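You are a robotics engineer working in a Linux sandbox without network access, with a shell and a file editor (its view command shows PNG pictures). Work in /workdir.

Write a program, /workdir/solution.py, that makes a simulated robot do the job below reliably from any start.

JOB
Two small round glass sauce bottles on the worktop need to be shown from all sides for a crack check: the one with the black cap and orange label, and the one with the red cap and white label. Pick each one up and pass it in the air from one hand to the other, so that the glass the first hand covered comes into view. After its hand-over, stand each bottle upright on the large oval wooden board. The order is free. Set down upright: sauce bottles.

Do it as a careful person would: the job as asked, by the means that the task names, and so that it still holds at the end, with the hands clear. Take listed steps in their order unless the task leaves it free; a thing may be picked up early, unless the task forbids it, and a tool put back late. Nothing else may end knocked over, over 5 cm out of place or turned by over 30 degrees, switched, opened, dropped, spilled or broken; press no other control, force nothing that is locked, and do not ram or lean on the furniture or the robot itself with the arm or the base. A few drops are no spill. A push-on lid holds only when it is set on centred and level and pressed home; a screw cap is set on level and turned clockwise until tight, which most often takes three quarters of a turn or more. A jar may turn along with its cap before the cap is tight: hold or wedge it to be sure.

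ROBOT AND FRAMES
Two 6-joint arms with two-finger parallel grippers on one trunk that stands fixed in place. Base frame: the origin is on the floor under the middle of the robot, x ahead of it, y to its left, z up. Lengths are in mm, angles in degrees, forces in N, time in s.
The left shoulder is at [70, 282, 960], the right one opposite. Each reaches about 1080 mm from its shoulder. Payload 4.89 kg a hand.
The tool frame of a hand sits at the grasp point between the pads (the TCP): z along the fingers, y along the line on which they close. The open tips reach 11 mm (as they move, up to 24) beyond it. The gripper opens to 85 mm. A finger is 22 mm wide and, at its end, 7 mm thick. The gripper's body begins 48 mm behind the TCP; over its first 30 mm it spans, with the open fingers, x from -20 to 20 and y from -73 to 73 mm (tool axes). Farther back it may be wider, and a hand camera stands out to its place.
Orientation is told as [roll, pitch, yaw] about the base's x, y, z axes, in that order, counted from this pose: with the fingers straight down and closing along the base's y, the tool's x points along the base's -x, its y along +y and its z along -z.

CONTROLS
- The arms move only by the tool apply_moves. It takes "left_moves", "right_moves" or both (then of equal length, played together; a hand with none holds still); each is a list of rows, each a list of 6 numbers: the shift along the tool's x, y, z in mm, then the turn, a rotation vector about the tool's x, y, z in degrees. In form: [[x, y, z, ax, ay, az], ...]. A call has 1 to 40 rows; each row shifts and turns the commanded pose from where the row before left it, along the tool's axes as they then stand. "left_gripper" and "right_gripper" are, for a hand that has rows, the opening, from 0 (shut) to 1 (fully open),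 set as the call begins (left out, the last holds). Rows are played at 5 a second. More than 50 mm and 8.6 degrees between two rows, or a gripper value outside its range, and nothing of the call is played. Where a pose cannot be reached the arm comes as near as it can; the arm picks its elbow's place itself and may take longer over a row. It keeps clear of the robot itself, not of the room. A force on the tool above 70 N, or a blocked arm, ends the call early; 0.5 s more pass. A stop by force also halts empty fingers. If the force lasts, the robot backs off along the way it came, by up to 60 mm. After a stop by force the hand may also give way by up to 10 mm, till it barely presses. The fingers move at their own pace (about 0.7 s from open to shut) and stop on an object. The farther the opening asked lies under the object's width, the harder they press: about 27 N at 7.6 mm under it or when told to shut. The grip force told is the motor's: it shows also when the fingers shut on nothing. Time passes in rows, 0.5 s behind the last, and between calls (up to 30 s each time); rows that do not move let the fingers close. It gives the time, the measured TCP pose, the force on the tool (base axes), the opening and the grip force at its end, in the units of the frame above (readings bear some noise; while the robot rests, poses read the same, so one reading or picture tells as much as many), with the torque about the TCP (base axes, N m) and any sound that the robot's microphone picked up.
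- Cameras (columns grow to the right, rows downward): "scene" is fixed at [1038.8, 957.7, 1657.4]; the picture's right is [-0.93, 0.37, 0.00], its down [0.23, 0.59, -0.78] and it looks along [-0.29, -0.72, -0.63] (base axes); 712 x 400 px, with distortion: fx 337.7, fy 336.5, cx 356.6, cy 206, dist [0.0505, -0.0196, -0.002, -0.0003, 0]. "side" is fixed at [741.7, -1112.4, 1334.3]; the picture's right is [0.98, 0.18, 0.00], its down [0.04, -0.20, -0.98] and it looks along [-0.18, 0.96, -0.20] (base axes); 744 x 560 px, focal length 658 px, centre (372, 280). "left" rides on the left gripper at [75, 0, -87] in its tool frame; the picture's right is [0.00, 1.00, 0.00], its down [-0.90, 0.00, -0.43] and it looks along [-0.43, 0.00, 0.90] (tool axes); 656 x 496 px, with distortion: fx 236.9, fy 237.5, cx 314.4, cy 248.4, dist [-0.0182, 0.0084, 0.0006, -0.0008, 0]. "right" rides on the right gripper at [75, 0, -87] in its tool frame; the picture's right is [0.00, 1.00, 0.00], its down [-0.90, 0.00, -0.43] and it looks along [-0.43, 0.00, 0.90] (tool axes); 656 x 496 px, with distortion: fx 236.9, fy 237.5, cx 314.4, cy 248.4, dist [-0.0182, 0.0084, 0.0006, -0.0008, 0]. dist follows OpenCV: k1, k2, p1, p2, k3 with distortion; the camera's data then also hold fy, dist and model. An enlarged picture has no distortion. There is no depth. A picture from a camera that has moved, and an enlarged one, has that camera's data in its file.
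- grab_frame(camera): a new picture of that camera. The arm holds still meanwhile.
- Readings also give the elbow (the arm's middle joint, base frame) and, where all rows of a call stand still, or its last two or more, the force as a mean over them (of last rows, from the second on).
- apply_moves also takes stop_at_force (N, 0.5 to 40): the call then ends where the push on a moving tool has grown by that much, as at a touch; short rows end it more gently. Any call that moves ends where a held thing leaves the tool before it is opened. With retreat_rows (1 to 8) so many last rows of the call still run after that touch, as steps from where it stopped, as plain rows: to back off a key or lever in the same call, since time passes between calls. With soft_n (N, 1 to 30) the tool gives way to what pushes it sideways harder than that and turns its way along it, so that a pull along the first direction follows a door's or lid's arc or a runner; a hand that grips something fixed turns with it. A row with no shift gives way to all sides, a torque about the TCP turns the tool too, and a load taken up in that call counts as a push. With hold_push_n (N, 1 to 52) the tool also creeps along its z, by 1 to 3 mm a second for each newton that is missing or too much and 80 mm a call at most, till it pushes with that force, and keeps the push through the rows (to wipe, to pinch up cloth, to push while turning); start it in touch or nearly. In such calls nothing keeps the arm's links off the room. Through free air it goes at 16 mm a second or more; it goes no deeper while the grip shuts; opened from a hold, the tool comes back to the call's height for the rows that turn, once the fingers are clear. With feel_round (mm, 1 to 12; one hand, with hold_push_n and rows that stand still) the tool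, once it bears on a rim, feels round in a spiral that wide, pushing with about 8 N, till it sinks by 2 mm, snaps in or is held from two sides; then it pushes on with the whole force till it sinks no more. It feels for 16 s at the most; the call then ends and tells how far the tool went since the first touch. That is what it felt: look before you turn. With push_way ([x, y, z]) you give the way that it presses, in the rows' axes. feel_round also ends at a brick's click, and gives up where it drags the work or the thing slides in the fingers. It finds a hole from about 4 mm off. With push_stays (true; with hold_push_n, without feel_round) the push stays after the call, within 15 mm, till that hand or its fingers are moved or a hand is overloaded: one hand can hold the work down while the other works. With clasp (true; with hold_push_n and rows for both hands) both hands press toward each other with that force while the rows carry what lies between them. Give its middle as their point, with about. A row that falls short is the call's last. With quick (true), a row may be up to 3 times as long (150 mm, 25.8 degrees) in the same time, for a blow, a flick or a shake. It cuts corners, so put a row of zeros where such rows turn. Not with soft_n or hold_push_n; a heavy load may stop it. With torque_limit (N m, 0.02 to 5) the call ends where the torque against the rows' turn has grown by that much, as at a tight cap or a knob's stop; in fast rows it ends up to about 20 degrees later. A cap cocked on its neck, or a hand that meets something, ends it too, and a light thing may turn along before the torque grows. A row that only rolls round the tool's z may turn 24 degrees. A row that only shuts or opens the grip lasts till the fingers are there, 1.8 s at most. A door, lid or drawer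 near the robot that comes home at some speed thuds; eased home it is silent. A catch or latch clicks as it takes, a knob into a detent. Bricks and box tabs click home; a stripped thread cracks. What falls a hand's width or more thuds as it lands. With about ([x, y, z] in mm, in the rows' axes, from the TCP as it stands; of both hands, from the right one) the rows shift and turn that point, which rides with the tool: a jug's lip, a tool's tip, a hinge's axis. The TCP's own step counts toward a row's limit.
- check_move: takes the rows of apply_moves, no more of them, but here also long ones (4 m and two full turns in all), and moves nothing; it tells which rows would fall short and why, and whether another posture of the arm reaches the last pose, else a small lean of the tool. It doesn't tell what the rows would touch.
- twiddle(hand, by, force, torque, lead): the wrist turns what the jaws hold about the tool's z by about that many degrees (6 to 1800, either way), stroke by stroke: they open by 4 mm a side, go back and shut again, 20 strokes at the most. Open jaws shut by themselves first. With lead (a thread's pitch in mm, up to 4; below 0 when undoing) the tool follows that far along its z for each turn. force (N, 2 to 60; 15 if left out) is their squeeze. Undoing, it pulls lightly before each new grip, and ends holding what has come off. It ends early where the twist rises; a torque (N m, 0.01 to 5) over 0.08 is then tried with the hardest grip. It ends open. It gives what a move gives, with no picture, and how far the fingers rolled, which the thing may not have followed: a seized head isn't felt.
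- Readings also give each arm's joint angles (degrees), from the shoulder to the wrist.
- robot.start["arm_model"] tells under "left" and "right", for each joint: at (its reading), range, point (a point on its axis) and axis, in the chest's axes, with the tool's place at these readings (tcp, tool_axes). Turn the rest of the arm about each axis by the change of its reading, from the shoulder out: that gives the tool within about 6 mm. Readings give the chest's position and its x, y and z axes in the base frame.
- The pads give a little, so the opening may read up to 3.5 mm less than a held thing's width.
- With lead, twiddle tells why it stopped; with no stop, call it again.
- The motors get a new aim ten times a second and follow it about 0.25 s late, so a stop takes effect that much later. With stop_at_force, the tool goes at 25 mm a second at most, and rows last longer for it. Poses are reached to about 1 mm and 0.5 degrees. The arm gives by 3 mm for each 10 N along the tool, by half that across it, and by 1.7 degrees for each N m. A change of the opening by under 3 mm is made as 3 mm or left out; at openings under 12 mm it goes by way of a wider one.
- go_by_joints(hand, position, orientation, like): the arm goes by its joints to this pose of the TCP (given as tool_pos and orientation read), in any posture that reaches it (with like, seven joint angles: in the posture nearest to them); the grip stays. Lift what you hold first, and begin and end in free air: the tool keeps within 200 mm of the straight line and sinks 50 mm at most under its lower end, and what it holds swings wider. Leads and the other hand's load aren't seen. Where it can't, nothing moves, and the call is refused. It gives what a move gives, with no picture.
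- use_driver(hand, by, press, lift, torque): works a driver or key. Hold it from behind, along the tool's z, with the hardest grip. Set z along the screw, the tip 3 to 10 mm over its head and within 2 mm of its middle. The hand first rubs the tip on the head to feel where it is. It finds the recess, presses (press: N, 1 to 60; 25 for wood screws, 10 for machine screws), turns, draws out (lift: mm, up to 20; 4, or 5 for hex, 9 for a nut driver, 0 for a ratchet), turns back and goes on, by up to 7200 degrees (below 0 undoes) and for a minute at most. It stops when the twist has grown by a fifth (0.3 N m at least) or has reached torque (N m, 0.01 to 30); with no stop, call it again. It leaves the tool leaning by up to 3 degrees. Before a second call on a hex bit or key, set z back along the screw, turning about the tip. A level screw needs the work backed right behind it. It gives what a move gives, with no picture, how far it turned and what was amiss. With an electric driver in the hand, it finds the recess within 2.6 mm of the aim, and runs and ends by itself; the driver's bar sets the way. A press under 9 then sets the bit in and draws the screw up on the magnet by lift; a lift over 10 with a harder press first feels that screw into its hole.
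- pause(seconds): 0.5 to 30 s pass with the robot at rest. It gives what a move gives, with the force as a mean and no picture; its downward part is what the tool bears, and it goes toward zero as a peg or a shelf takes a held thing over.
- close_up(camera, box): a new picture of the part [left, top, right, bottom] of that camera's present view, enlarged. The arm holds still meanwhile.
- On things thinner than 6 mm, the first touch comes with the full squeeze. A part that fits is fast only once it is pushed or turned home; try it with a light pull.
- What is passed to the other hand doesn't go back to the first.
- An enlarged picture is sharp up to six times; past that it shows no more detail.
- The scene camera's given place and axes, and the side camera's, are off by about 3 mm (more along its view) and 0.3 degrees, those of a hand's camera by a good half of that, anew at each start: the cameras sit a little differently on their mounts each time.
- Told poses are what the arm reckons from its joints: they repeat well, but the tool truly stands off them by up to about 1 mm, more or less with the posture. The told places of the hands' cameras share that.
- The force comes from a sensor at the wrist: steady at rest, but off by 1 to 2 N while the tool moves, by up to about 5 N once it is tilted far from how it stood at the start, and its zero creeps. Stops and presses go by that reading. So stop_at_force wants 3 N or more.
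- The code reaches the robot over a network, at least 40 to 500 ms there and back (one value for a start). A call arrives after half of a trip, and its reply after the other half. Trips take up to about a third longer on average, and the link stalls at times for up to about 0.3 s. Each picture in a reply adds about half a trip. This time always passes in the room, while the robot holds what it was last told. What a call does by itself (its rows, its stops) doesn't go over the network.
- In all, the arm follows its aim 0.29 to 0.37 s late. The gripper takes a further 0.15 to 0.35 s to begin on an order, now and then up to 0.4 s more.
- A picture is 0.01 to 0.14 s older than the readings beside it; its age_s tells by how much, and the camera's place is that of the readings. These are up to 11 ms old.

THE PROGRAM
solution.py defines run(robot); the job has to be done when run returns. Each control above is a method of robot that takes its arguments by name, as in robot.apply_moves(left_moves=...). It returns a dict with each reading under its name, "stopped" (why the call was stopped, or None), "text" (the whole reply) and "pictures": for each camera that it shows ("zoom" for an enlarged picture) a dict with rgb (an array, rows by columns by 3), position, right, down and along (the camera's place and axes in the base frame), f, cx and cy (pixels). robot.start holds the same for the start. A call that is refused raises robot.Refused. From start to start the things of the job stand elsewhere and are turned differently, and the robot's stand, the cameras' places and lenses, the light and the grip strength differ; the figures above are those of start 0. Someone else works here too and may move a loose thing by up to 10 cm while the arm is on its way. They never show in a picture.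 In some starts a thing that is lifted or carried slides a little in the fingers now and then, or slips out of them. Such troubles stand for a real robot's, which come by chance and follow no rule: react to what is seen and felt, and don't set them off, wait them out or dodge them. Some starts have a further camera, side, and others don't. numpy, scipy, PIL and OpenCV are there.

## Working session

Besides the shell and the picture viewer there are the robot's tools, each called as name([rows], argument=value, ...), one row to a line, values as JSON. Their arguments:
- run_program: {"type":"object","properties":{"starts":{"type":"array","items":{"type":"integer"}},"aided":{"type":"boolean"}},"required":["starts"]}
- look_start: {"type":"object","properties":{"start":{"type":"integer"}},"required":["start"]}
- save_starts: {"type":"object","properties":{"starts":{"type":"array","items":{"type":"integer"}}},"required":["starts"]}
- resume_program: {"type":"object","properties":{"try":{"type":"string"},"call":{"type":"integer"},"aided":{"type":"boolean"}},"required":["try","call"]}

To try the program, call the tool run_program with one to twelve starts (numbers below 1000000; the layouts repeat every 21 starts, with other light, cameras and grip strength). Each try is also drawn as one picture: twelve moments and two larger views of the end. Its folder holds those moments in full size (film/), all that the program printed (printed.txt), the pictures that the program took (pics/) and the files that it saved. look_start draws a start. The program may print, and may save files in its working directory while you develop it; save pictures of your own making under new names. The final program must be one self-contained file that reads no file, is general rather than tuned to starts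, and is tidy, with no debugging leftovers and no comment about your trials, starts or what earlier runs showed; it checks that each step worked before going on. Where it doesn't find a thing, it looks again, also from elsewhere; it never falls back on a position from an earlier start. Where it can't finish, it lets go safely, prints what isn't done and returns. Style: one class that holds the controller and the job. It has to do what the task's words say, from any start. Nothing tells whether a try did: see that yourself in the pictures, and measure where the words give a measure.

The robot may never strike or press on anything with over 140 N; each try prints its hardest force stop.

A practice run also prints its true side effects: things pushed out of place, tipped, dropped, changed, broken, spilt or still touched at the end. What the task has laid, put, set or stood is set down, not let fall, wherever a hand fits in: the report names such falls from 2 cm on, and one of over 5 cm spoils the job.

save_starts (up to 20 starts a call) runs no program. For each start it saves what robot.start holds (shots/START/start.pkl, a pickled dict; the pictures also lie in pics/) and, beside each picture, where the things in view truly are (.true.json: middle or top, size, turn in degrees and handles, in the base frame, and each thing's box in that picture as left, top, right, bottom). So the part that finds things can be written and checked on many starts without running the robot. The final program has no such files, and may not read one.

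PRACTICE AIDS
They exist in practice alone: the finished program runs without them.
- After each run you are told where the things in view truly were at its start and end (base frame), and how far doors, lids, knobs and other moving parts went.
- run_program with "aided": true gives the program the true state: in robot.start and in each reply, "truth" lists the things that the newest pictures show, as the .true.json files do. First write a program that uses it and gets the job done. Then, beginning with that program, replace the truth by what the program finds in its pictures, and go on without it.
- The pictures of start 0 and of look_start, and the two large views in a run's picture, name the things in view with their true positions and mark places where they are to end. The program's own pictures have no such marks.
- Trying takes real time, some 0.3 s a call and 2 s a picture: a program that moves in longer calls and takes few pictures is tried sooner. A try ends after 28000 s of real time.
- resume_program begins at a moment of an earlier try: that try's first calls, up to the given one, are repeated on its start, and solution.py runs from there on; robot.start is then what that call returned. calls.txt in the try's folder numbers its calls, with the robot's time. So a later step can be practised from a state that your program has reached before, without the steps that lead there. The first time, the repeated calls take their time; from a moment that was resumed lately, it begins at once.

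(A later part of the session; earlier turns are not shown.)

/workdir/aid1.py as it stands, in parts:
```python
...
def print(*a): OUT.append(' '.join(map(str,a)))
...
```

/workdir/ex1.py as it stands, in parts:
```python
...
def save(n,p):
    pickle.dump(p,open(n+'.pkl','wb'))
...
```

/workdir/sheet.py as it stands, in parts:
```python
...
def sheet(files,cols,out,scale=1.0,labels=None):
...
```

run_program(starts=[400,401,402,403,404,405,406,407,408,409,410,411], aided=false)

```text
start 400: the program ran to its end; ended at 275 s after 167 calls; force stops 0; side effects: none; picture: runs/029_start400/film.png
truly, at the start (base frame, mm): brown sauce bottle middle [832.0, -121.0, 995.0], turned -125.0 degrees; olive wood board middle [704.0, 261.0, 913.0], turned 2.0 degrees; chilli sauce bottle middle [1024.0, -73.0, 980.0], turned -92.0 degrees
truly, at the end (base frame, mm): brown sauce bottle middle [757.0, 336.0, 1021.0], turned -40.0 degrees; olive wood board middle [704.0, 261.0, 913.0], turned 2.0 degrees; chilli sauce bottle middle [696.0, 175.0, 1006.0], turned -10.0 degrees
Looking again, as the brown sauce bottle has slid down in the right hand.
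The chilli sauce bottle was handed over and stands on the board.
The brown sauce bottle was handed over and stands on the board.

start 401: the program ran to its end; ended at 210 s after 141 calls; force stops 0; side effects: none; picture: runs/029_start401/film.png
truly, at the start (base frame, mm): brown sauce bottle middle [940.0, -211.0, 995.0], turned -165.0 degrees; olive wood board middle [767.0, 184.0, 913.0], turned -179.0 degrees; chilli sauce bottle middle [1026.0, -128.0, 980.0], turned 52.0 degrees
truly, at the end (base frame, mm): brown sauce bottle middle [815.0, 252.0, 1021.0], turned -70.0 degrees; olive wood board middle [767.0, 184.0, 913.0], turned -179.0 degrees; chilli sauce bottle middle [752.0, 93.0, 1006.0], turned 130.0 degrees
The chilli sauce bottle was handed over and stands on the board.
The brown sauce bottle was handed over and stands on the board.

start 402: the program ran to its end; ended at 216 s after 141 calls; force stops 0; side effects: none; picture: runs/029_start402/film.png
truly, at the start (base frame, mm): brown sauce bottle middle [942.0, -104.0, 995.0], turned -164.0 degrees; olive wood board middle [695.0, 233.0, 913.0], turned -6.0 degrees; chilli sauce bottle middle [1056.0, -66.0, 980.0], turned -170.0 degrees
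truly, at the end (base frame, mm): brown sauce bottle middle [753.0, 302.0, 1021.0], turned -70.0 degrees; olive wood board middle [695.0, 233.0, 913.0], turned -6.0 degrees; chilli sauce bottle middle [673.0, 151.0, 1006.0], turned -89.0 degrees
The chilli sauce bottle was handed over and stands on the board.
The brown sauce bottle was handed over and stands on the board.

start 403: the program ran to its end; ended at 233 s after 141 calls; force stops 0; side effects: none; picture: runs/029_start403/film.png
truly, at the start (base frame, mm): brown sauce bottle middle [966.0, -395.0, 995.0], turned 140.0 degrees; olive wood board middle [748.0, -18.0, 913.0], turned -2.0 degrees; chilli sauce bottle middle [1018.0, -151.0, 980.0], turned 97.0 degrees
truly, at the end (base frame, mm): brown sauce bottle middle [799.0, 61.0, 1021.0], turned -127.0 degrees; olive wood board middle [748.0, -18.0, 913.0], turned -2.0 degrees; chilli sauce bottle middle [729.0, -95.0, 1006.0], turned 165.0 degrees
The chilli sauce bottle was handed over and stands on the board.
The brown sauce bottle was handed over and stands on the board.

start 404: the program ran to its end; ended at 231 s after 141 calls; force stops 0; side effects: none; picture: runs/029_start404/film.png
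truly, at the start (base frame, mm): brown sauce bottle middle [899.0, -374.0, 995.0], turned 42.0 degrees; olive wood board middle [744.0, 141.0, 913.0], turned -1.0 degrees; chilli sauce bottle middle [972.0, -198.0, 980.0], turned 62.0 degrees
truly, at the end (base frame, mm): brown sauce bottle middle [803.0, 206.0, 1021.0], turned 143.0 degrees; olive wood board middle [744.0, 141.0, 913.0], turned -1.0 degrees; chilli sauce bottle middle [729.0, 52.0, 1006.0], turned 140.0 degrees; dish brush middle [730.0, 720.0, 920.0], turned -90.0 degrees
The chilli sauce bottle was handed over and stands on the board.
The brown sauce bottle was handed over and stands on the board.

start 405: the program ran to its end; ended at 195 s after 141 calls; force stops 0; side effects: none; picture: runs/029_start405/film.png
truly, at the start (base frame, mm): brown sauce bottle middle [1067.0, -201.0, 995.0], turned -148.0 degrees; olive wood board middle [800.0, 180.0, 913.0], turned -177.0 degrees; chilli sauce bottle middle [991.0, -201.0, 980.0], turned 85.0 degrees
truly, at the end (base frame, mm): brown sauce bottle middle [792.0, 86.0, 1021.0], turned -64.0 degrees; olive wood board middle [800.0, 180.0, 913.0], turned -177.0 degrees; chilli sauce bottle middle [847.0, 248.0, 1006.0], turned 179.0 degrees
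The chilli sauce bottle was handed over and stands on the board.
The brown sauce bottle was handed over and stands on the board.

start 406: the program ran to its end; ended at 245 s after 165 calls; force stops 0; side effects: none; picture: runs/029_start406/film.png
truly, at the start (base frame, mm): brown sauce bottle middle [934.0, -226.0, 995.0], turned 140.0 degrees; olive wood board middle [750.0, 180.0, 913.0], turned -177.0 degrees; chilli sauce bottle middle [1017.0, -142.0, 980.0], turned -72.0 degrees
truly, at the end (base frame, mm): brown sauce bottle middle [795.0, 248.0, 1021.0], turned -125.0 degrees; olive wood board middle [750.0, 180.0, 913.0], turned -177.0 degrees; chilli sauce bottle middle [740.0, 86.0, 1006.0], turned 2.0 degrees; dish brush middle [730.0, 720.0, 920.0], turned -90.0 degrees
Looking again, as the chilli sauce bottle has slid down in the right hand.
The chilli sauce bottle was handed over and stands on the board.
The brown sauce bottle was handed over and stands on the board.

start 407: the program ran to its end; ended at 220 s after 141 calls; force stops 0; side effects: none; picture: runs/029_start407/film.png
truly, at the start (base frame, mm): brown sauce bottle middle [1022.0, -77.0, 995.0], turned 170.0 degrees; olive wood board middle [760.0, 306.0, 913.0], turned -173.0 degrees; chilli sauce bottle middle [953.0, -159.0, 980.0], turned -57.0 degrees
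truly, at the end (base frame, mm): brown sauce bottle middle [754.0, 211.0, 1021.0], turned -106.0 degrees; olive wood board middle [760.0, 306.0, 913.0], turned -173.0 degrees; chilli sauce bottle middle [796.0, 376.0, 1006.0], turned 43.0 degrees
The chilli sauce bottle was handed over and stands on the board.
The brown sauce bottle was handed over and stands on the board.

start 408: the program ran to its end; ended at 250 s after 168 calls; force stops 0; side effects: none; picture: runs/029_start408/film.png
truly, at the start (base frame, mm): brown sauce bottle middle [903.0, -176.0, 995.0], turned -79.0 degrees; olive wood board middle [750.0, 230.0, 913.0], turned -177.0 degrees; chilli sauce bottle middle [971.0, -88.0, 980.0], turned -144.0 degrees
truly, at the end (base frame, mm): brown sauce bottle middle [791.0, 300.0, 1021.0], turned 11.0 degrees; olive wood board middle [750.0, 230.0, 913.0], turned -177.0 degrees; chilli sauce bottle middle [738.0, 138.0, 1006.0], turned -66.0 degrees
Looking again, as the brown sauce bottle has slid down in the right hand.
The chilli sauce bottle was handed over and stands on the board.
The brown sauce bottle was handed over and stands on the board.

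start 409: the program ran to its end; ended at 204 s after 141 calls; force stops 0; side effects: none; picture: runs/029_start409/film.png
truly, at the start (base frame, mm): brown sauce bottle middle [887.0, -156.0, 995.0], turned -125.0 degrees; olive wood board middle [750.0, 230.0, 913.0], turned -177.0 degrees; chilli sauce bottle middle [1011.0, -67.0, 980.0], turned -24.0 degrees; round magnet middle [587.0, -140.0, 715.0], turned -90.0 degrees
truly, at the end (base frame, mm): brown sauce bottle middle [787.0, 297.0, 1021.0], turned -33.0 degrees; olive wood board middle [750.0, 230.0, 913.0], turned -177.0 degrees; chilli sauce bottle middle [736.0, 135.0, 1006.0], turned 53.0 degrees
The chilli sauce bottle was handed over and stands on the board.
The brown sauce bottle was handed over and stands on the board.

start 410: the program ran to its end; ended at 240 s after 141 calls; force stops 0; side effects: none; picture: runs/029_start410/film.png
truly, at the start (base frame, mm): brown sauce bottle middle [932.0, -252.0, 995.0], turned -29.0 degrees; olive wood board middle [750.0, 230.0, 913.0], turned -177.0 degrees; chilli sauce bottle middle [965.0, -147.0, 980.0], turned -81.0 degrees
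truly, at the end (base frame, mm): brown sauce bottle middle [793.0, 295.0, 1021.0], turned 68.0 degrees; olive wood board middle [750.0, 230.0, 913.0], turned -177.0 degrees; chilli sauce bottle middle [737.0, 134.0, 1006.0], turned 1.0 degrees
The chilli sauce bottle was handed over and stands on the board.
The brown sauce bottle was handed over and stands on the board.

start 411: the program ran to its end; ended at 222 s after 141 calls; force stops 0; side effects: none; picture: runs/029_start411/film.png
truly, at the start (base frame, mm): brown sauce bottle middle [987.0, -41.0, 995.0], turned 46.0 degrees; olive wood board middle [714.0, 303.0, 913.0], turned 177.0 degrees; chilli sauce bottle middle [930.0, -175.0, 980.0], turned 36.0 degrees
truly, at the end (base frame, mm): brown sauce bottle middle [695.0, 212.0, 1021.0], turned 126.0 degrees; olive wood board middle [714.0, 303.0, 913.0], turned 177.0 degrees; chilli sauce bottle middle [762.0, 369.0, 1006.0], turned 136.0 degrees
The chilli sauce bottle was handed over and stands on the board.
The brown sauce bottle was handed over and stands on the board.
```

View /workdir/runs/029_start400/film.png

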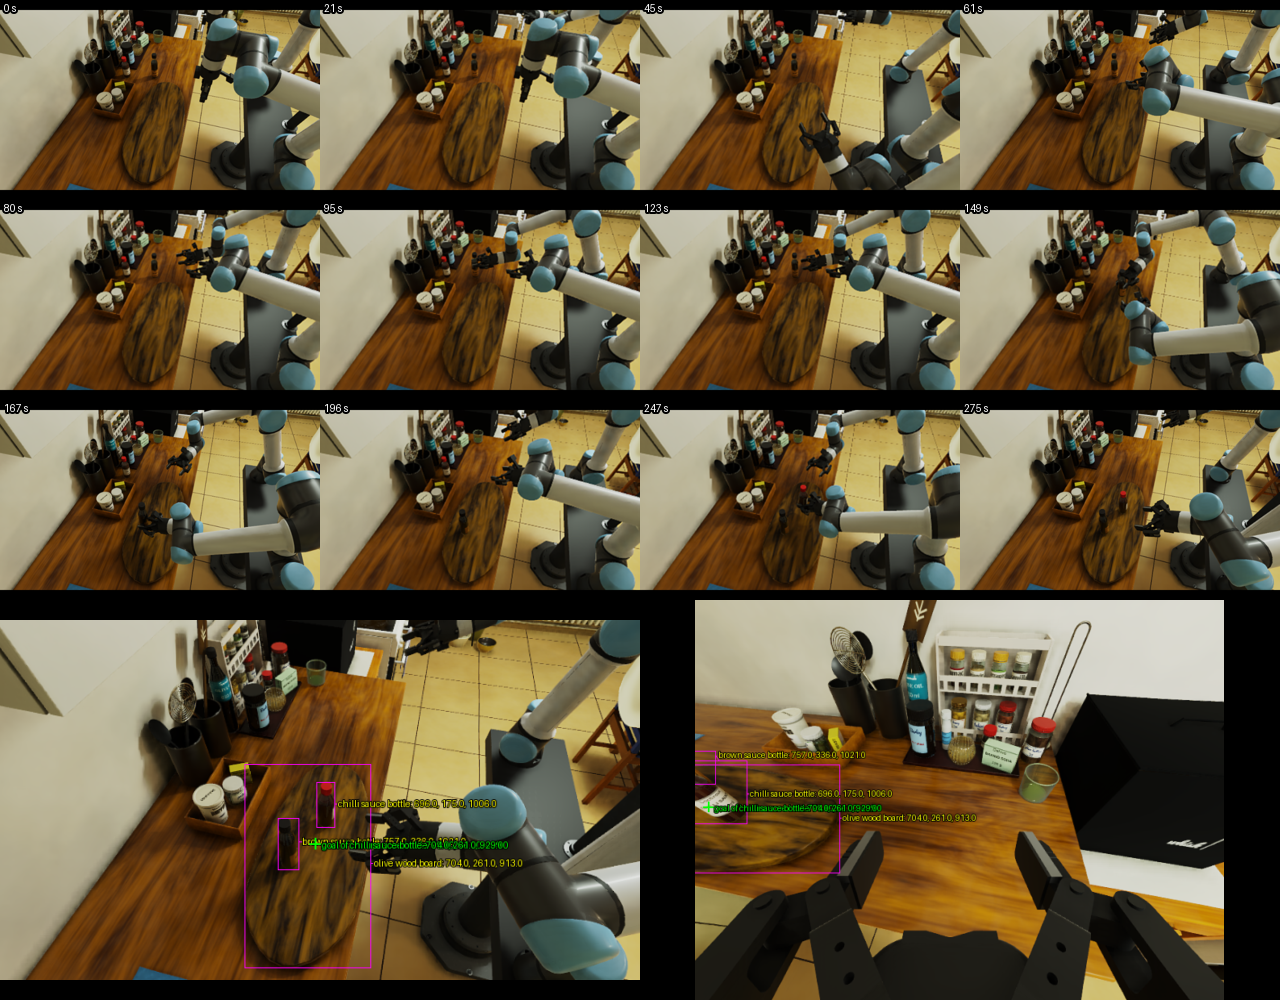

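View /workdir/runs/029_start405/film.png

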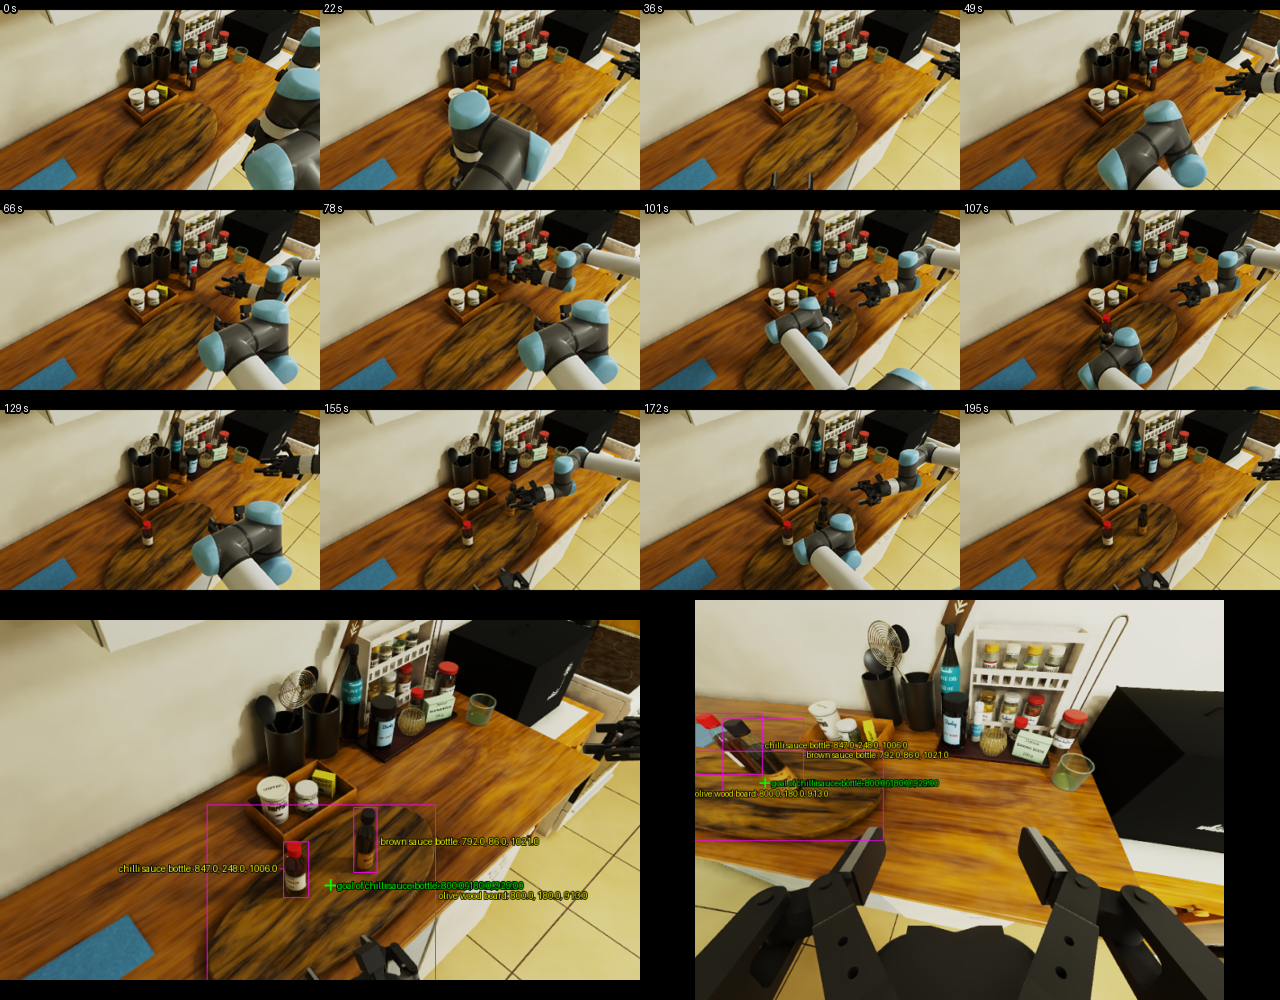

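```bash
cd /workdir && ls runs/029_start400 runs/029_start400/film && sed -n 1,175p runs/029_start400/calls.txt | cut -c1-170 | sed -n 55,130p
```

```text
runs/029_start400:
calls.txt
film
film.png
pics
printed.txt
solution.py

runs/029_start400/film:
00_0s.png
01_21s.png
02_45s.png
03_61s.png
04_80s.png
05_95s.png
06_123s.png
07_149s.png
08_167s.png
09_196s.png
10_247s.png
11_275s.png
55 80.0 s apply_moves
56 80.3 s close_up
57 80.9 s close_up
58 82.0 s close_up
59 82.5 s close_up
60 85.0 s apply_moves
61 85.4 s grab_frame
62 85.9 s close_up
63 90.2 s apply_moves
64 90.5 s grab_frame
65 93.1 s apply_moves
66 95.4 s apply_moves
67 95.7 s grab_frame
68 97.7 s apply_moves
69 99.6 s apply_moves
70 102.1 s apply_moves
71 104.0 s apply_moves
72 106.3 s apply_moves
73 106.6 s close_up
74 107.2 s close_up
75 109.6 s apply_moves
76 111.3 s apply_moves
77 111.7 s close_up
78 112.2 s close_up
79 114.3 s apply_moves
80 115.8 s apply_moves
81 118.4 s apply_moves
82 118.7 s close_up
83 119.2 s close_up
84 120.1 s close_up
85 120.6 s close_up
86 123.0 s apply_moves
87 123.3 s grab_frame
88 123.8 s close_up
89 128.0 s apply_moves
90 128.3 s grab_frame
91 130.9 s apply_moves
92 132.7 s apply_moves
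93 133.0 s grab_frame
94 135.4 s apply_moves
95 136.8 s apply_moves
96 140.1 s apply_moves
97 144.9 s apply_moves
98 146.0 s apply_moves
99 148.7 s apply_moves
100 149.0 s grab_frame
101 152.6 s apply_moves
102 154.9 s apply_moves
103 157.2 s apply_moves
104 159.7 s apply_moves
105 160.1 s close_up
106 165.2 s apply_moves
107 165.5 s grab_frame
108 166.0 s grab_frame
109 166.6 s grab_frame
110 167.3 s close_up
111 169.4 s apply_moves
112 171.6 s apply_moves
113 173.3 s apply_moves
114 175.8 s apply_moves
115 178.9 s apply_moves
116 181.9 s apply_moves
117 182.2 s close_up
118 182.7 s close_up
119 186.0 s apply_moves
120 189.1 s apply_moves
121 189.4 s close_up
122 189.9 s close_up
123 193.7 s apply_moves
124 196.4 s apply_moves
125 197.9 s apply_moves
126 200.9 s apply_moves
127 201.2 s close_up
128 201.7 s close_up
129 204.2 s apply_moves
130 204.5 s grab_frame
```

```bash
cd /workdir && ls runs/029_start400/pics | tr '\n' ' ' | cut -c1-2500; echo; for s in 406 408; do grep -n "" runs/029_start$s/calls.txt | awk '{print $1,$2,$4}' | tr '\n' ';' | cut -c1-4200; echo; done
```

```text
000_left.json 000_left.png 000_right.json 000_right.png 000_scene.json 000_scene.png 000_side.json 000_side.png 047_right.json 047_right.png 048_left.json 048_left.png 052_right.json 052_right.png 053_left.json 053_left.png 054_scene.json 054_scene.png 058_zoom.json 058_zoom.png 059_zoom.json 059_zoom.png 063_zoom.json 063_zoom.png 064_zoom.json 064_zoom.png 068_zoom.json 068_zoom.png 069_zoom.json 069_zoom.png 070_zoom.json 070_zoom.png 071_zoom.json 071_zoom.png 074_right.json 074_right.png 075_zoom.json 075_zoom.png 078_right.json 078_right.png 082_right.json 082_right.png 089_zoom.json 089_zoom.png 090_zoom.json 090_zoom.png 094_zoom.json 094_zoom.png 095_zoom.json 095_zoom.png 100_zoom.json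 100_zoom.png 101_zoom.json 101_zoom.png 102_zoom.json 102_zoom.png 103_zoom.json 103_zoom.png 106_right.json 106_right.png 107_zoom.json 107_zoom.png 109_right.json 109_right.png 113_right.json 113_right.png 122_left.json 122_left.png 128_zoom.json 128_zoom.png 130_right.json 130_right.png 132_left.json 132_left.png 133_scene.json 133_scene.png 134_zoom.json 134_zoom.png 142_zoom.json 142_zoom.png 143_zoom.json 143_zoom.png 147_zoom.json 147_zoom.png 148_zoom.json 148_zoom.png 154_zoom.json 154_zoom.png 155_zoom.json 155_zoom.png 157_right.json 157_right.png 158_zoom.json 158_zoom.png 161_right.json 161_right.png 164_right.json 164_right.png 172_zoom.json 172_zoom.png 178_zoom.json 178_zoom.png 181_right.json 181_right.png 182_left.json 182_left.png 183_scene.json 183_scene.png 184_zoom.json 184_zoom.png 192_zoom.json 192_zoom.png 193_zoom.json 193_zoom.png 196_zoom.json 196_zoom.png 197_zoom.json 197_zoom.png 

1:1 2.3 apply_moves;2:2 8.8 apply_moves;3:3 13.0 apply_moves;4:4 13.1 check_move;5:5 13.3 check_move;6:6 13.4 check_move;7:7 13.6 check_move;8:8 13.7 check_move;9:9 13.8 check_move;10:10 14.0 check_move;11:11 14.1 check_move;12:12 14.3 check_move;13:13 14.4 check_move;14:14 14.6 check_move;15:15 14.7 check_move;16:16 14.8 check_move;17:17 17.6 apply_moves;18:18 20.7 apply_moves;19:19 22.8 apply_moves;20:20 29.3 apply_moves;21:21 33.4 apply_moves;22:22 33.6 check_move;23:23 33.7 check_move;24:24 33.9 check_move;25:25 34.0 check_move;26:26 34.1 check_move;27:27 34.3 check_move;28:28 34.4 check_move;29:29 34.6 check_move;30:30 34.7 check_move;31:31 34.9 check_move;32:32 35.0 check_move;33:33 35.1 check_move;34:34 35.3 check_move;35:35 38.0 apply_moves;36:36 41.1 apply_moves;37:37 43.5 apply_moves;38:38 46.2 apply_moves;39:39 46.4 grab_frame;40:40 46.7 grab_frame;41:41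 49.2 apply_moves;42:42 51.4 apply_moves;43:43 51.5 grab_frame;44:44 51.8 grab_frame;45:45 52.0 grab_frame;46:46 56.3 apply_moves;47:47 57.7 apply_moves;48:48 57.8 close_up;49:49 58.1 close_up;50:50 62.3 apply_moves;51:51 63.7 apply_moves;52:52 63.8 close_up;53:53 64.1 close_up;54:54 66.1 apply_moves;55:55 68.5 apply_moves;56:56 68.6 close_up;57:57 68.9 close_up;58:58 69.5 close_up;59:59 69.8 close_up;60:60 72.0 apply_moves;61:61 72.1 grab_frame;62:62 72.4 close_up;63:63 76.4 apply_moves;64:64 76.5 grab_frame;65:65 78.9 apply_moves;66:66 80.4 apply_moves;67:67 80.6 grab_frame;68:68 82.8 apply_moves;69:69 84.7 apply_moves;70:70 88.1 apply_moves;71:71 92.6 apply_moves;72:72 93.6 apply_moves;73:73 96.7 apply_moves;74:74 96.9 grab_frame;75:75 100.1 apply_moves;76:76 102.2 apply_moves;77:77 104.3 apply_moves;78:78 106.6 apply_moves;79:79 106.8 close_up;80:80 111.6 apply_moves;81:81 111.7 grab_frame;82:82 112.0 grab_frame;83:83 112.3 grab_frame;84:84 112.8 close_up;85:85 115.4 apply_moves;86:86 117.6 apply_moves;87:87 120.0 apply_moves;88:88 122.3 apply_moves;89:89 125.0 apply_moves;90:90 127.8 apply_moves;91:91 127.9 close_up;92:92 128.2 close_up;93:93 131.0 apply_moves;94:94 133.8 apply_moves;95:95 133.9 close_up;96:96 134.2 close_up;97:97 137.6 apply_moves;98:98 140.0 apply_moves;99:99 141.1 apply_moves;100:100 143.7 apply_moves;101:101 143.8 close_up;102:102 144.1 close_up;103:103 146.2 apply_moves;104:104 146.4 grab_frame;105:105 146.6 close_up;106:106 150.6 apply_moves;107:107 150.8 grab_frame;108:108 153.3 apply_moves;109:109 154.8 apply_moves;110:110 154.9 grab_frame;111:111 156.5 apply_moves;112:112 158.0 apply_moves;113:113 160.3 apply_moves;114:114 163.1 apply_moves;115:115 163.2 close_up;116:116 163.5 close_up;117:117 166.3 apply_moves;118:118 169.1 apply_moves;119:119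 169.2 close_up;120:120 169.5 close_up;121:121 172.8 apply_moves;122:122 175.2 apply_moves;123:123 176.3 apply_moves;124:124 178.9 apply_moves;125:125 179.0 close_up;126:126 179.3 close_up;127:127 181.3 apply_moves;128:128 181.4 grab_frame;129:129 181.7 close_up;130:130 185.6 apply_moves;131:131 185.8 grab_frame;132:132 188.1 apply_moves;133:133 189.6 apply_moves;134:134 189.8 grab_frame;135:135 191.9 apply_moves;136:136 194.8 apply_moves;137:137 197.7 apply_moves;138:138 202.0 apply_moves;139:139 202.9 apply_moves;140:140 206.1 apply_moves;141:141 206.2 close_up;142:142 209.4 apply_moves;143:143 211.5 apply_moves;144:144 213.1 apply_moves;145:145 215.4 apply_moves;146:146 215.5 close_up;147:147 219.3 apply_moves;148:148 219.5 grab_frame;149:149 219.8 grab_frame;150:150 220.0 grab_frame;151:151 220.5 close_up;152:152 223.1 apply_moves;153:153 225.2 apply_moves;154:154 227.6 apply_moves;155:155 229.9 apply_moves;156:156 232.5 apply_moves;157:157 235.0 apply_moves;158:158 235.2 close_up;159:159 235.4 close_up;160:160 237.4 apply_moves;161:161 239.2 apply_moves;162:162 239.3 close_up;163:163 239.6 close_up;164:164 243.6 apply_moves;165:165 245.0 apply_moves;

1:1 3.0 apply_moves;2:2 9.7 apply_moves;3:3 13.9 apply_moves;4:4 14.0 check_move;5:5 14.2 check_move;6:6 14.3 check_move;7:7 14.5 check_move;8:8 14.6 check_move;9:9 14.8 check_move;10:10 14.9 check_move;11:11 15.0 check_move;12:12 15.2 check_move;13:13 15.3 check_move;14:14 15.5 check_move;15:15 15.6 check_move;16:16 15.7 check_move;17:17 18.6 apply_moves;18:18 21.8 apply_moves;19:19 25.1 apply_moves;20:20 31.7 apply_moves;21:21 35.9 apply_moves;22:22 36.2 check_move;23:23 36.4 check_move;24:24 36.5 check_move;25:25 36.6 check_move;26:26 36.8 check_move;27:27 37.0 check_move;28:28 37.1 check_move;29:29 37.2 check_move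;30:30 37.4 check_move;31:31 37.5 check_move;32:32 37.6 check_move;33:33 37.8 check_move;34:34 37.9 check_move;35:35 40.8 apply_moves;36:36 44.0 apply_moves;37:37 46.4 apply_moves;38:38 49.3 apply_moves;39:39 49.4 grab_frame;40:40 49.7 grab_frame;41:41 52.3 apply_moves;42:42 54.6 apply_moves;43:43 54.7 grab_frame;44:44 55.0 grab_frame;45:45 55.2 grab_frame;46:46 59.8 apply_moves;47:47 61.3 apply_moves;48:48 61.4 close_up;49:49 61.8 close_up;50:50 66.4 apply_moves;51:51 67.9 apply_moves;52:52 68.1 close_up;53:53 68.3 close_up;54:54 70.5 apply_moves;55:55 73.0 apply_moves;56:56 73.1 close_up;57:57 73.4 close_up;58:58 74.0 close_up;59:59 74.2 close_up;60:60 76.4 apply_moves;61:61 76.5 grab_frame;62:62 76.8 close_up;63:63 80.9 apply_moves;64:64 81.1 grab_frame;65:65 83.7 apply_moves;66:66 86.2 apply_moves;67:67 86.3 grab_frame;68:68 87.8 apply_moves;69:69 89.5 apply_moves;70:70 91.9 apply_moves;71:71 93.4 apply_moves;72:72 95.6 apply_moves;73:73 95.8 close_up;74:74 96.1 close_up;75:75 98.4 apply_moves;76:76 99.9 apply_moves;77:77 100.0 close_up;78:78 100.3 close_up;79:79 102.7 apply_moves;80:80 105.2 apply_moves;81:81 105.4 close_up;82:82 105.7 close_up;83:83 106.3 close_up;84:84 106.5 close_up;85:85 108.7 apply_moves;86:86 108.9 grab_frame;87:87 109.2 close_up;88:88 113.5 apply_moves;89:89 113.6 grab_frame;90:90 116.2 apply_moves;91:91 118.0 apply_moves;92:92 118.2 grab_frame;93:93 120.5 apply_moves;94:94 122.2 apply_moves;95:95 125.5 apply_moves;96:96 130.2 apply_moves;97:97 131.2 apply_moves;98:98 134.1 apply_moves;99:99 134.2 grab_frame;100:100 135.7 apply_moves;101:101 135.8 grab_frame;102:102 139.4 apply_moves;103:103 141.9 apply_moves;104:104 143.6 apply_moves;105:105 146.0 apply_moves;106:106 146.1 close_up;107:107 151.1 apply_moves;108:108 151.2 grab_frame;109:109 151.4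 grab_frame;110:110 151.7 grab_frame;111:111 152.2 close_up;112:112 154.2 apply_moves;113:113 156.4 apply_moves;114:114 158.9 apply_moves;115:115 161.4 apply_moves;116:116 164.3 apply_moves;117:117 167.1 apply_moves;118:118 167.3 close_up;119:119 167.6 close_up;120:120 170.8 apply_moves;121:121 173.6 apply_moves;122:122 173.8 close_up;123:123 174.1 close_up;124:124 177.6 apply_moves;125:125 180.2 apply_moves;126:126 181.6 apply_moves;127:127 184.1 apply_moves;128:128 184.3 close_up;129:129 184.5 close_up;130:130 186.7 apply_moves;131:131 186.8 grab_frame;132:132 187.1 close_up;133:133 191.1 apply_moves;134:134 191.2 grab_frame;135:135 193.8 apply_moves;136:136 195.4 apply_moves;137:137 195.6 grab_frame;138:138 197.8 apply_moves;139:139 200.4 apply_moves;140:140 203.4 apply_moves;141:141 207.8 apply_moves;142:142 208.9 apply_moves;143:143 211.8 apply_moves;144:144 211.9 close_up;145:145 215.2 apply_moves;146:146 217.5 apply_moves;147:147 219.2 apply_moves;148:148 221.6 apply_moves;149:149 221.8 close_up;150:150 225.7 apply_moves;151:151 225.8 grab_frame;152:152 226.1 grab_frame;153:153 226.3 grab_frame;154:154 226.8 close_up;155:155 228.7 apply_moves;156:156 230.6 apply_moves;157:157 232.2 apply_moves;158:158 234.7 apply_moves;159:159 237.1 apply_moves;160:160 239.8 apply_moves;161:161 239.9 close_up;162:162 240.2 close_up;163:163 242.3 apply_moves;164:164 243.9 apply_moves;165:165 244.1 close_up;166:166 244.3 close_up;167:167 248.7 apply_moves;168:168 250.0 apply_moves;
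```

run_program(starts=[412,413,414,415,416,417,418,419,420], aided=false)

```text
start 412: the program ran to its end; ended at 208 s after 141 calls; force stops 0; side effects: none; picture: runs/030_start412/film.png
truly, at the start (base frame, mm): brown sauce bottle middle [882.0, -114.0, 995.0], turned -77.0 degrees; olive wood board middle [750.0, 280.0, 913.0], turned -177.0 degrees; chilli sauce bottle middle [961.0, -97.0, 980.0], turned -91.0 degrees
truly, at the end (base frame, mm): brown sauce bottle middle [794.0, 350.0, 1021.0], turned 17.0 degrees; olive wood board middle [750.0, 280.0, 913.0], turned -177.0 degrees; chilli sauce bottle middle [740.0, 186.0, 1006.0], turned -9.0 degrees
The chilli sauce bottle was handed over and stands on the board.
The brown sauce bottle was handed over and stands on the board.

start 413: the program ran to its end; ended at 220 s after 141 calls; force stops 0; side effects: none; picture: runs/030_start413/film.png
truly, at the start (base frame, mm): brown sauce bottle middle [870.0, -194.0, 995.0], turned 29.0 degrees; olive wood board middle [750.0, 230.0, 913.0], turned -177.0 degrees; chilli sauce bottle middle [998.0, -107.0, 980.0], turned -114.0 degrees
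truly, at the end (base frame, mm): brown sauce bottle middle [792.0, 298.0, 1021.0], turned 121.0 degrees; olive wood board middle [750.0, 230.0, 913.0], turned -177.0 degrees; chilli sauce bottle middle [739.0, 137.0, 1006.0], turned -34.0 degrees
The chilli sauce bottle was handed over and stands on the board.
The brown sauce bottle was handed over and stands on the board.

start 414: the program ran to its end; ended at 242 s after 141 calls; force stops 0; side effects: none; picture: runs/030_start414/film.png
truly, at the start (base frame, mm): brown sauce bottle middle [892.0, -271.0, 995.0], turned -138.0 degrees; olive wood board middle [741.0, 221.0, 913.0], turned 2.0 degrees; chilli sauce bottle middle [984.0, -162.0, 980.0], turned 113.0 degrees
truly, at the end (base frame, mm): brown sauce bottle middle [790.0, 300.0, 1021.0], turned -37.0 degrees; olive wood board middle [741.0, 221.0, 913.0], turned 2.0 degrees; chilli sauce bottle middle [733.0, 138.0, 1006.0], turned -166.0 degrees; dish brush middle [730.0, 720.0, 920.0], turned -90.0 degrees
The chilli sauce bottle was handed over and stands on the board.
The brown sauce bottle was handed over and stands on the board.

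start 415: the program ran to its end; ended at 253 s after 141 calls; force stops 0; side effects: none; picture: runs/030_start415/film.png
truly, at the start (base frame, mm): brown sauce bottle middle [986.0, -171.0, 995.0], turned -43.0 degrees; olive wood board middle [707.0, 228.0, 913.0], turned -179.0 degrees; chilli sauce bottle middle [909.0, -308.0, 980.0], turned 74.0 degrees
truly, at the end (base frame, mm): brown sauce bottle middle [698.0, 137.0, 1021.0], turned 38.0 degrees; olive wood board middle [707.0, 228.0, 913.0], turned -179.0 degrees; chilli sauce bottle middle [757.0, 297.0, 1006.0], turned 177.0 degrees; dish brush middle [730.0, 720.0, 920.0], turned -90.0 degrees
The chilli sauce bottle was handed over and stands on the board.
The brown sauce bottle was handed over and stands on the board.

start 416: the program ran to its end; ended at 265 s after 141 calls; force stops 0; side effects: none; picture: runs/030_start416/film.png
truly, at the start (base frame, mm): brown sauce bottle middle [852.0, -253.0, 995.0], turned 59.0 degrees; olive wood board middle [719.0, 151.0, 913.0], turned 176.0 degrees; chilli sauce bottle middle [989.0, -178.0, 980.0], turned -102.0 degrees
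truly, at the end (base frame, mm): brown sauce bottle middle [770.0, 217.0, 1021.0], turned 151.0 degrees; olive wood board middle [719.0, 151.0, 913.0], turned 176.0 degrees; chilli sauce bottle middle [699.0, 62.0, 1006.0], turned -24.0 degrees; dish brush middle [730.0, 720.0, 920.0], turned -90.0 degrees
The chilli sauce bottle was handed over and stands on the board.
The brown sauce bottle was handed over and stands on the board.

start 417: the program ran to its end; ended at 228 s after 141 calls; force stops 0; side effects: none; picture: runs/030_start417/film.png
truly, at the start (base frame, mm): brown sauce bottle middle [961.0, -167.0, 995.0], turned 103.0 degrees; olive wood board middle [750.0, 180.0, 913.0], turned -177.0 degrees; chilli sauce bottle middle [935.0, -239.0, 980.0], turned 161.0 degrees
truly, at the end (base frame, mm): brown sauce bottle middle [743.0, 91.0, 1021.0], turned -177.0 degrees; olive wood board middle [750.0, 180.0, 913.0], turned -177.0 degrees; chilli sauce bottle middle [794.0, 253.0, 1006.0], turned -128.0 degrees; dish brush middle [730.0, 720.0, 920.0], turned -90.0 degrees
The chilli sauce bottle was handed over and stands on the board.
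The brown sauce bottle was handed over and stands on the board.

start 418: the program ran to its end; ended at 214 s after 141 calls; force stops 0; side effects: none; picture: runs/030_start418/film.png
truly, at the start (base frame, mm): brown sauce bottle middle [915.0, -243.0, 995.0], turned 31.0 degrees; olive wood board middle [682.0, 188.0, 913.0], turned -177.0 degrees; chilli sauce bottle middle [1050.0, -75.0, 980.0], turned -110.0 degrees
truly, at the end (base frame, mm): brown sauce bottle middle [726.0, 256.0, 1021.0], turned 129.0 degrees; olive wood board middle [682.0, 188.0, 913.0], turned -177.0 degrees; chilli sauce bottle middle [674.0, 93.0, 1006.0], turned -38.0 degrees
The chilli sauce bottle was handed over and stands on the board.
The brown sauce bottle was handed over and stands on the board.

start 419: the program ran to its end; ended at 215 s after 141 calls; force stops 0; side effects: none; picture: runs/030_start419/film.png
truly, at the start (base frame, mm): brown sauce bottle middle [1006.0, -117.0, 995.0], turned 176.0 degrees; olive wood board middle [750.0, 230.0, 913.0], turned -177.0 degrees; chilli sauce bottle middle [885.0, -212.0, 980.0], turned -77.0 degrees
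truly, at the end (base frame, mm): brown sauce bottle middle [742.0, 134.0, 1021.0], turned -105.0 degrees; olive wood board middle [750.0, 230.0, 913.0], turned -177.0 degrees; chilli sauce bottle middle [795.0, 296.0, 1006.0], turned 19.0 degrees
The chilli sauce bottle was handed over and stands on the board.
The brown sauce bottle was handed over and stands on the board.

start 420: the program ran to its end; ended at 239 s after 141 calls; force stops 0; side effects: none; picture: runs/030_start420/film.png
truly, at the start (base frame, mm): brown sauce bottle middle [865.0, -184.0, 995.0], turned -145.0 degrees; olive wood board middle [750.0, 280.0, 913.0], turned -177.0 degrees; chilli sauce bottle middle [1006.0, -28.0, 980.0], turned -179.0 degrees
truly, at the end (base frame, mm): brown sauce bottle middle [795.0, 348.0, 1021.0], turned -48.0 degrees; olive wood board middle [750.0, 280.0, 913.0], turned -177.0 degrees; chilli sauce bottle middle [740.0, 185.0, 1006.0], turned -100.0 degrees
The chilli sauce bottle was handed over and stands on the board.
The brown sauce bottle was handed over and stands on the board.
```

```bash
cd /workdir && md5sum solution.py runs/029_start400/solution.py runs/030_start420/solution.py && python3 - <<'E'
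import numpy as np
# start: board x,y,turn ; brown x,y ; chilli x,y  (true end values from the run reports)
R={400:(704,261,2,757,336,696,175),401:(767,184,-179,815,252,752,93),402:(695,233,-6,753,302,673,151),
403:(748,-18,-2,799,61,729,-95),404:(744,141,-1,803,206,729,52),405:(800,180,-177,792,86,847,248),
406:(750,180,-177,795,248,740,86),407:(760,306,-173,754,211,796,376),408:(750,230,-177,791,300,738,138),
409:(750,230,-177,787,297,736,135),410:(750,230,-177,793,295,737,134),411:(714,303,177,695,212,762,369),
412:(750,280,-177,794,350,740,186),413:(750,230,-177,792,298,739,137),414:(741,221,2,790,300,733,138),
415:(707,228,-179,698,137,757,297),416:(719,151,176,770,217,699,62),417:(750,180,-177,743,91,794,253),
418:(682,188,-177,726,256,674,93),419:(750,230,-177,742,134,795,296),420:(750,280,-177,795,348,740,185)}
a=np.linspace(0,2*np.pi,720); m=[]
for s,(x,y,t,*p) in R.items():
    rim=x+1j*y+np.exp(1j*np.radians(t))*(151*np.cos(a)+330j*np.sin(a))
    m+= [abs(rim-(p[0]+1j*p[1])).min()-23, abs(rim-(p[2]+1j*p[3])).min()-25]
print("least gap from a bottle's side to the board's rim: %.0f mm"%min(m))
from PIL import Image, ImageDraw
import glob,os
def pics(run): return sorted(p for p in glob.glob(run+'/pics/*.png') if not os.path.basename(p).startswith('000'))
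def at(run,call):
    rows=[l.split() for l in open(run+'/calls.txt')]
    shots=[int(r[0]) for r in rows if r[-1] in('grab_frame','close_up')]
    return pics(run)[shots.index(call)]
sel=[('runs/029_start400',64,'400 before grip'),('runs/029_start400',67,'400 after lift (slid)'),('runs/029_start400',93,'400 second lift'),('runs/029_start400',100,'400 before hand-over'),
('runs/029_start406',107,'406 before grip'),('runs/029_start406',110,'406 after lift (slid)'),('runs/029_start406',134,'406 second lift'),('runs/029_start400',105,'400 after hand-over'),
('runs/029_start408',64,'408 before grip'),('runs/029_start408',67,'408 after lift (slid)'),('runs/029_start408',92,'408 second lift'),('runs/029_start406',146,'406 after hand-over')]
W,H=400,302; sheet=Image.new('RGB',(4*W,3*H))
for i,(r,c,t) in enumerate(sel):
    im=Image.open(at(r,c)).convert('RGB').resize((W,H)); d=ImageDraw.Draw(im); d.rectangle((0,0,170,13),fill=0); d.text((2,1),t,fill=(255,255,0)); sheet.paste(im,(i%4*W,i//4*H))
sheet.save('my/final_checks.png')
E
```

```text
2ea97963447b20326b5781f6b2543595  solution.py
2ea97963447b20326b5781f6b2543595  runs/029_start400/solution.py
2ea97963447b20326b5781f6b2543595  runs/030_start420/solution.py
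least gap from a bottle's side to the board's rim: 67 mm
```

View /workdir/runs/030_start420/film.png

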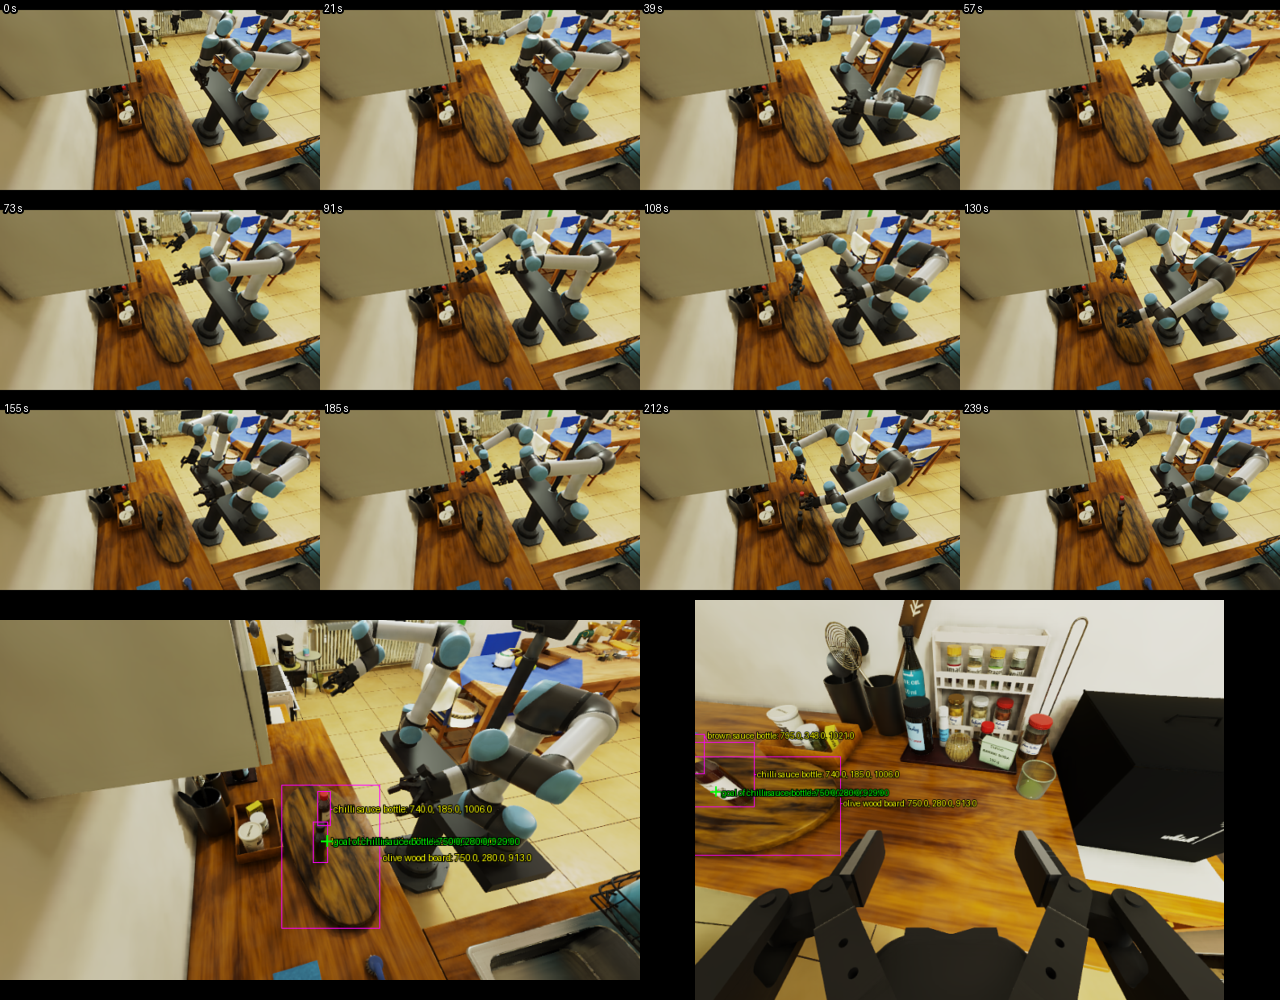

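View /workdir/my/final_checks.png

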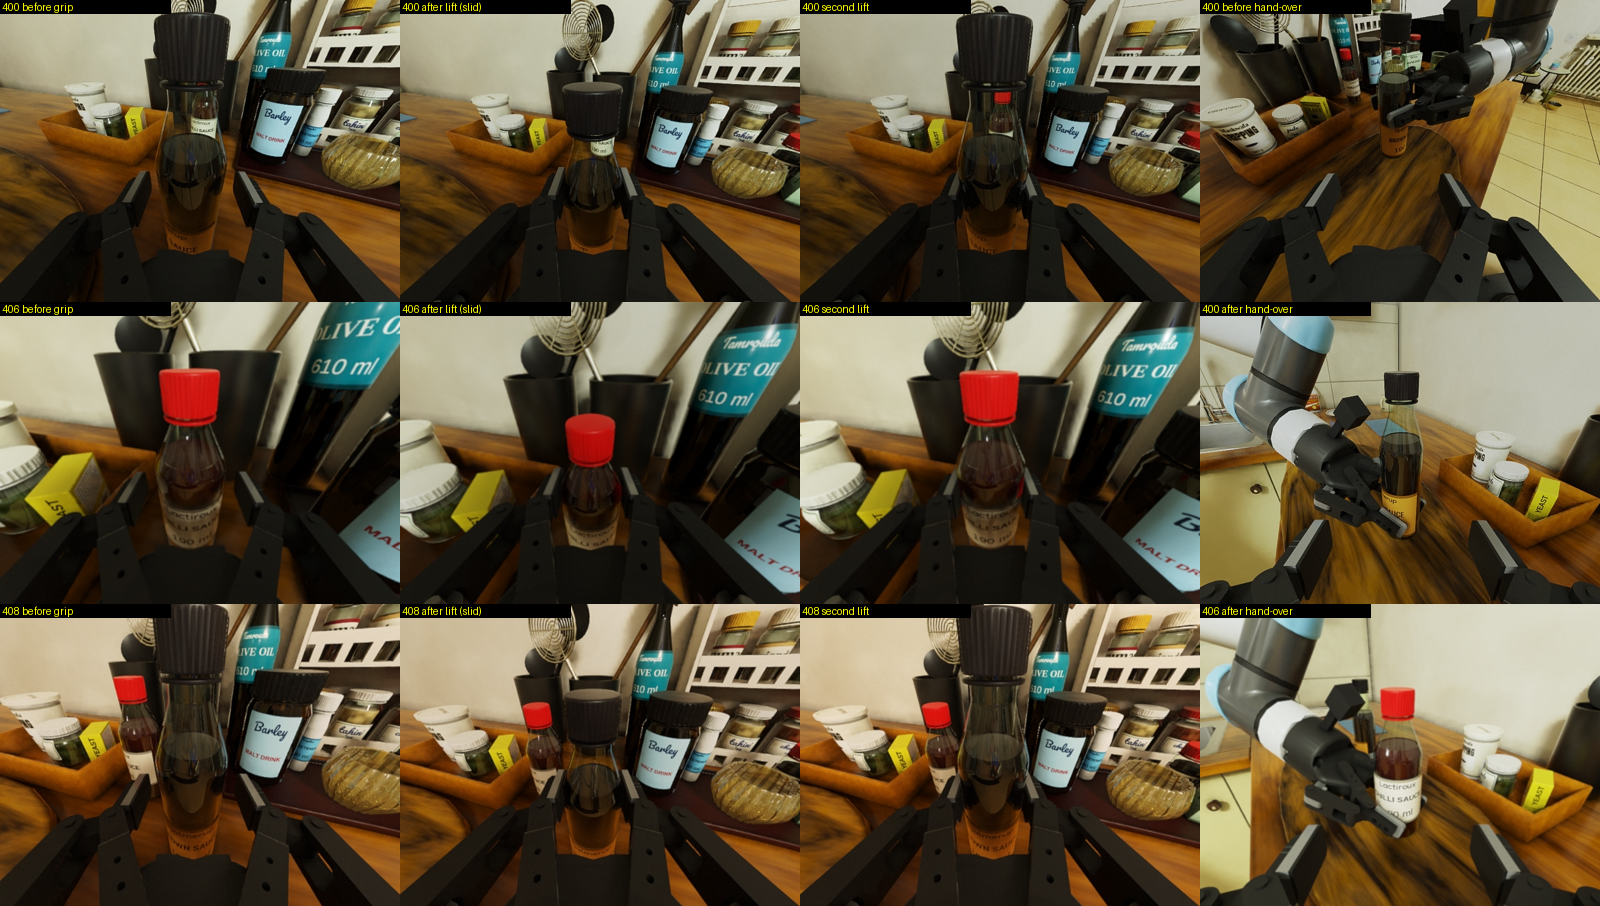

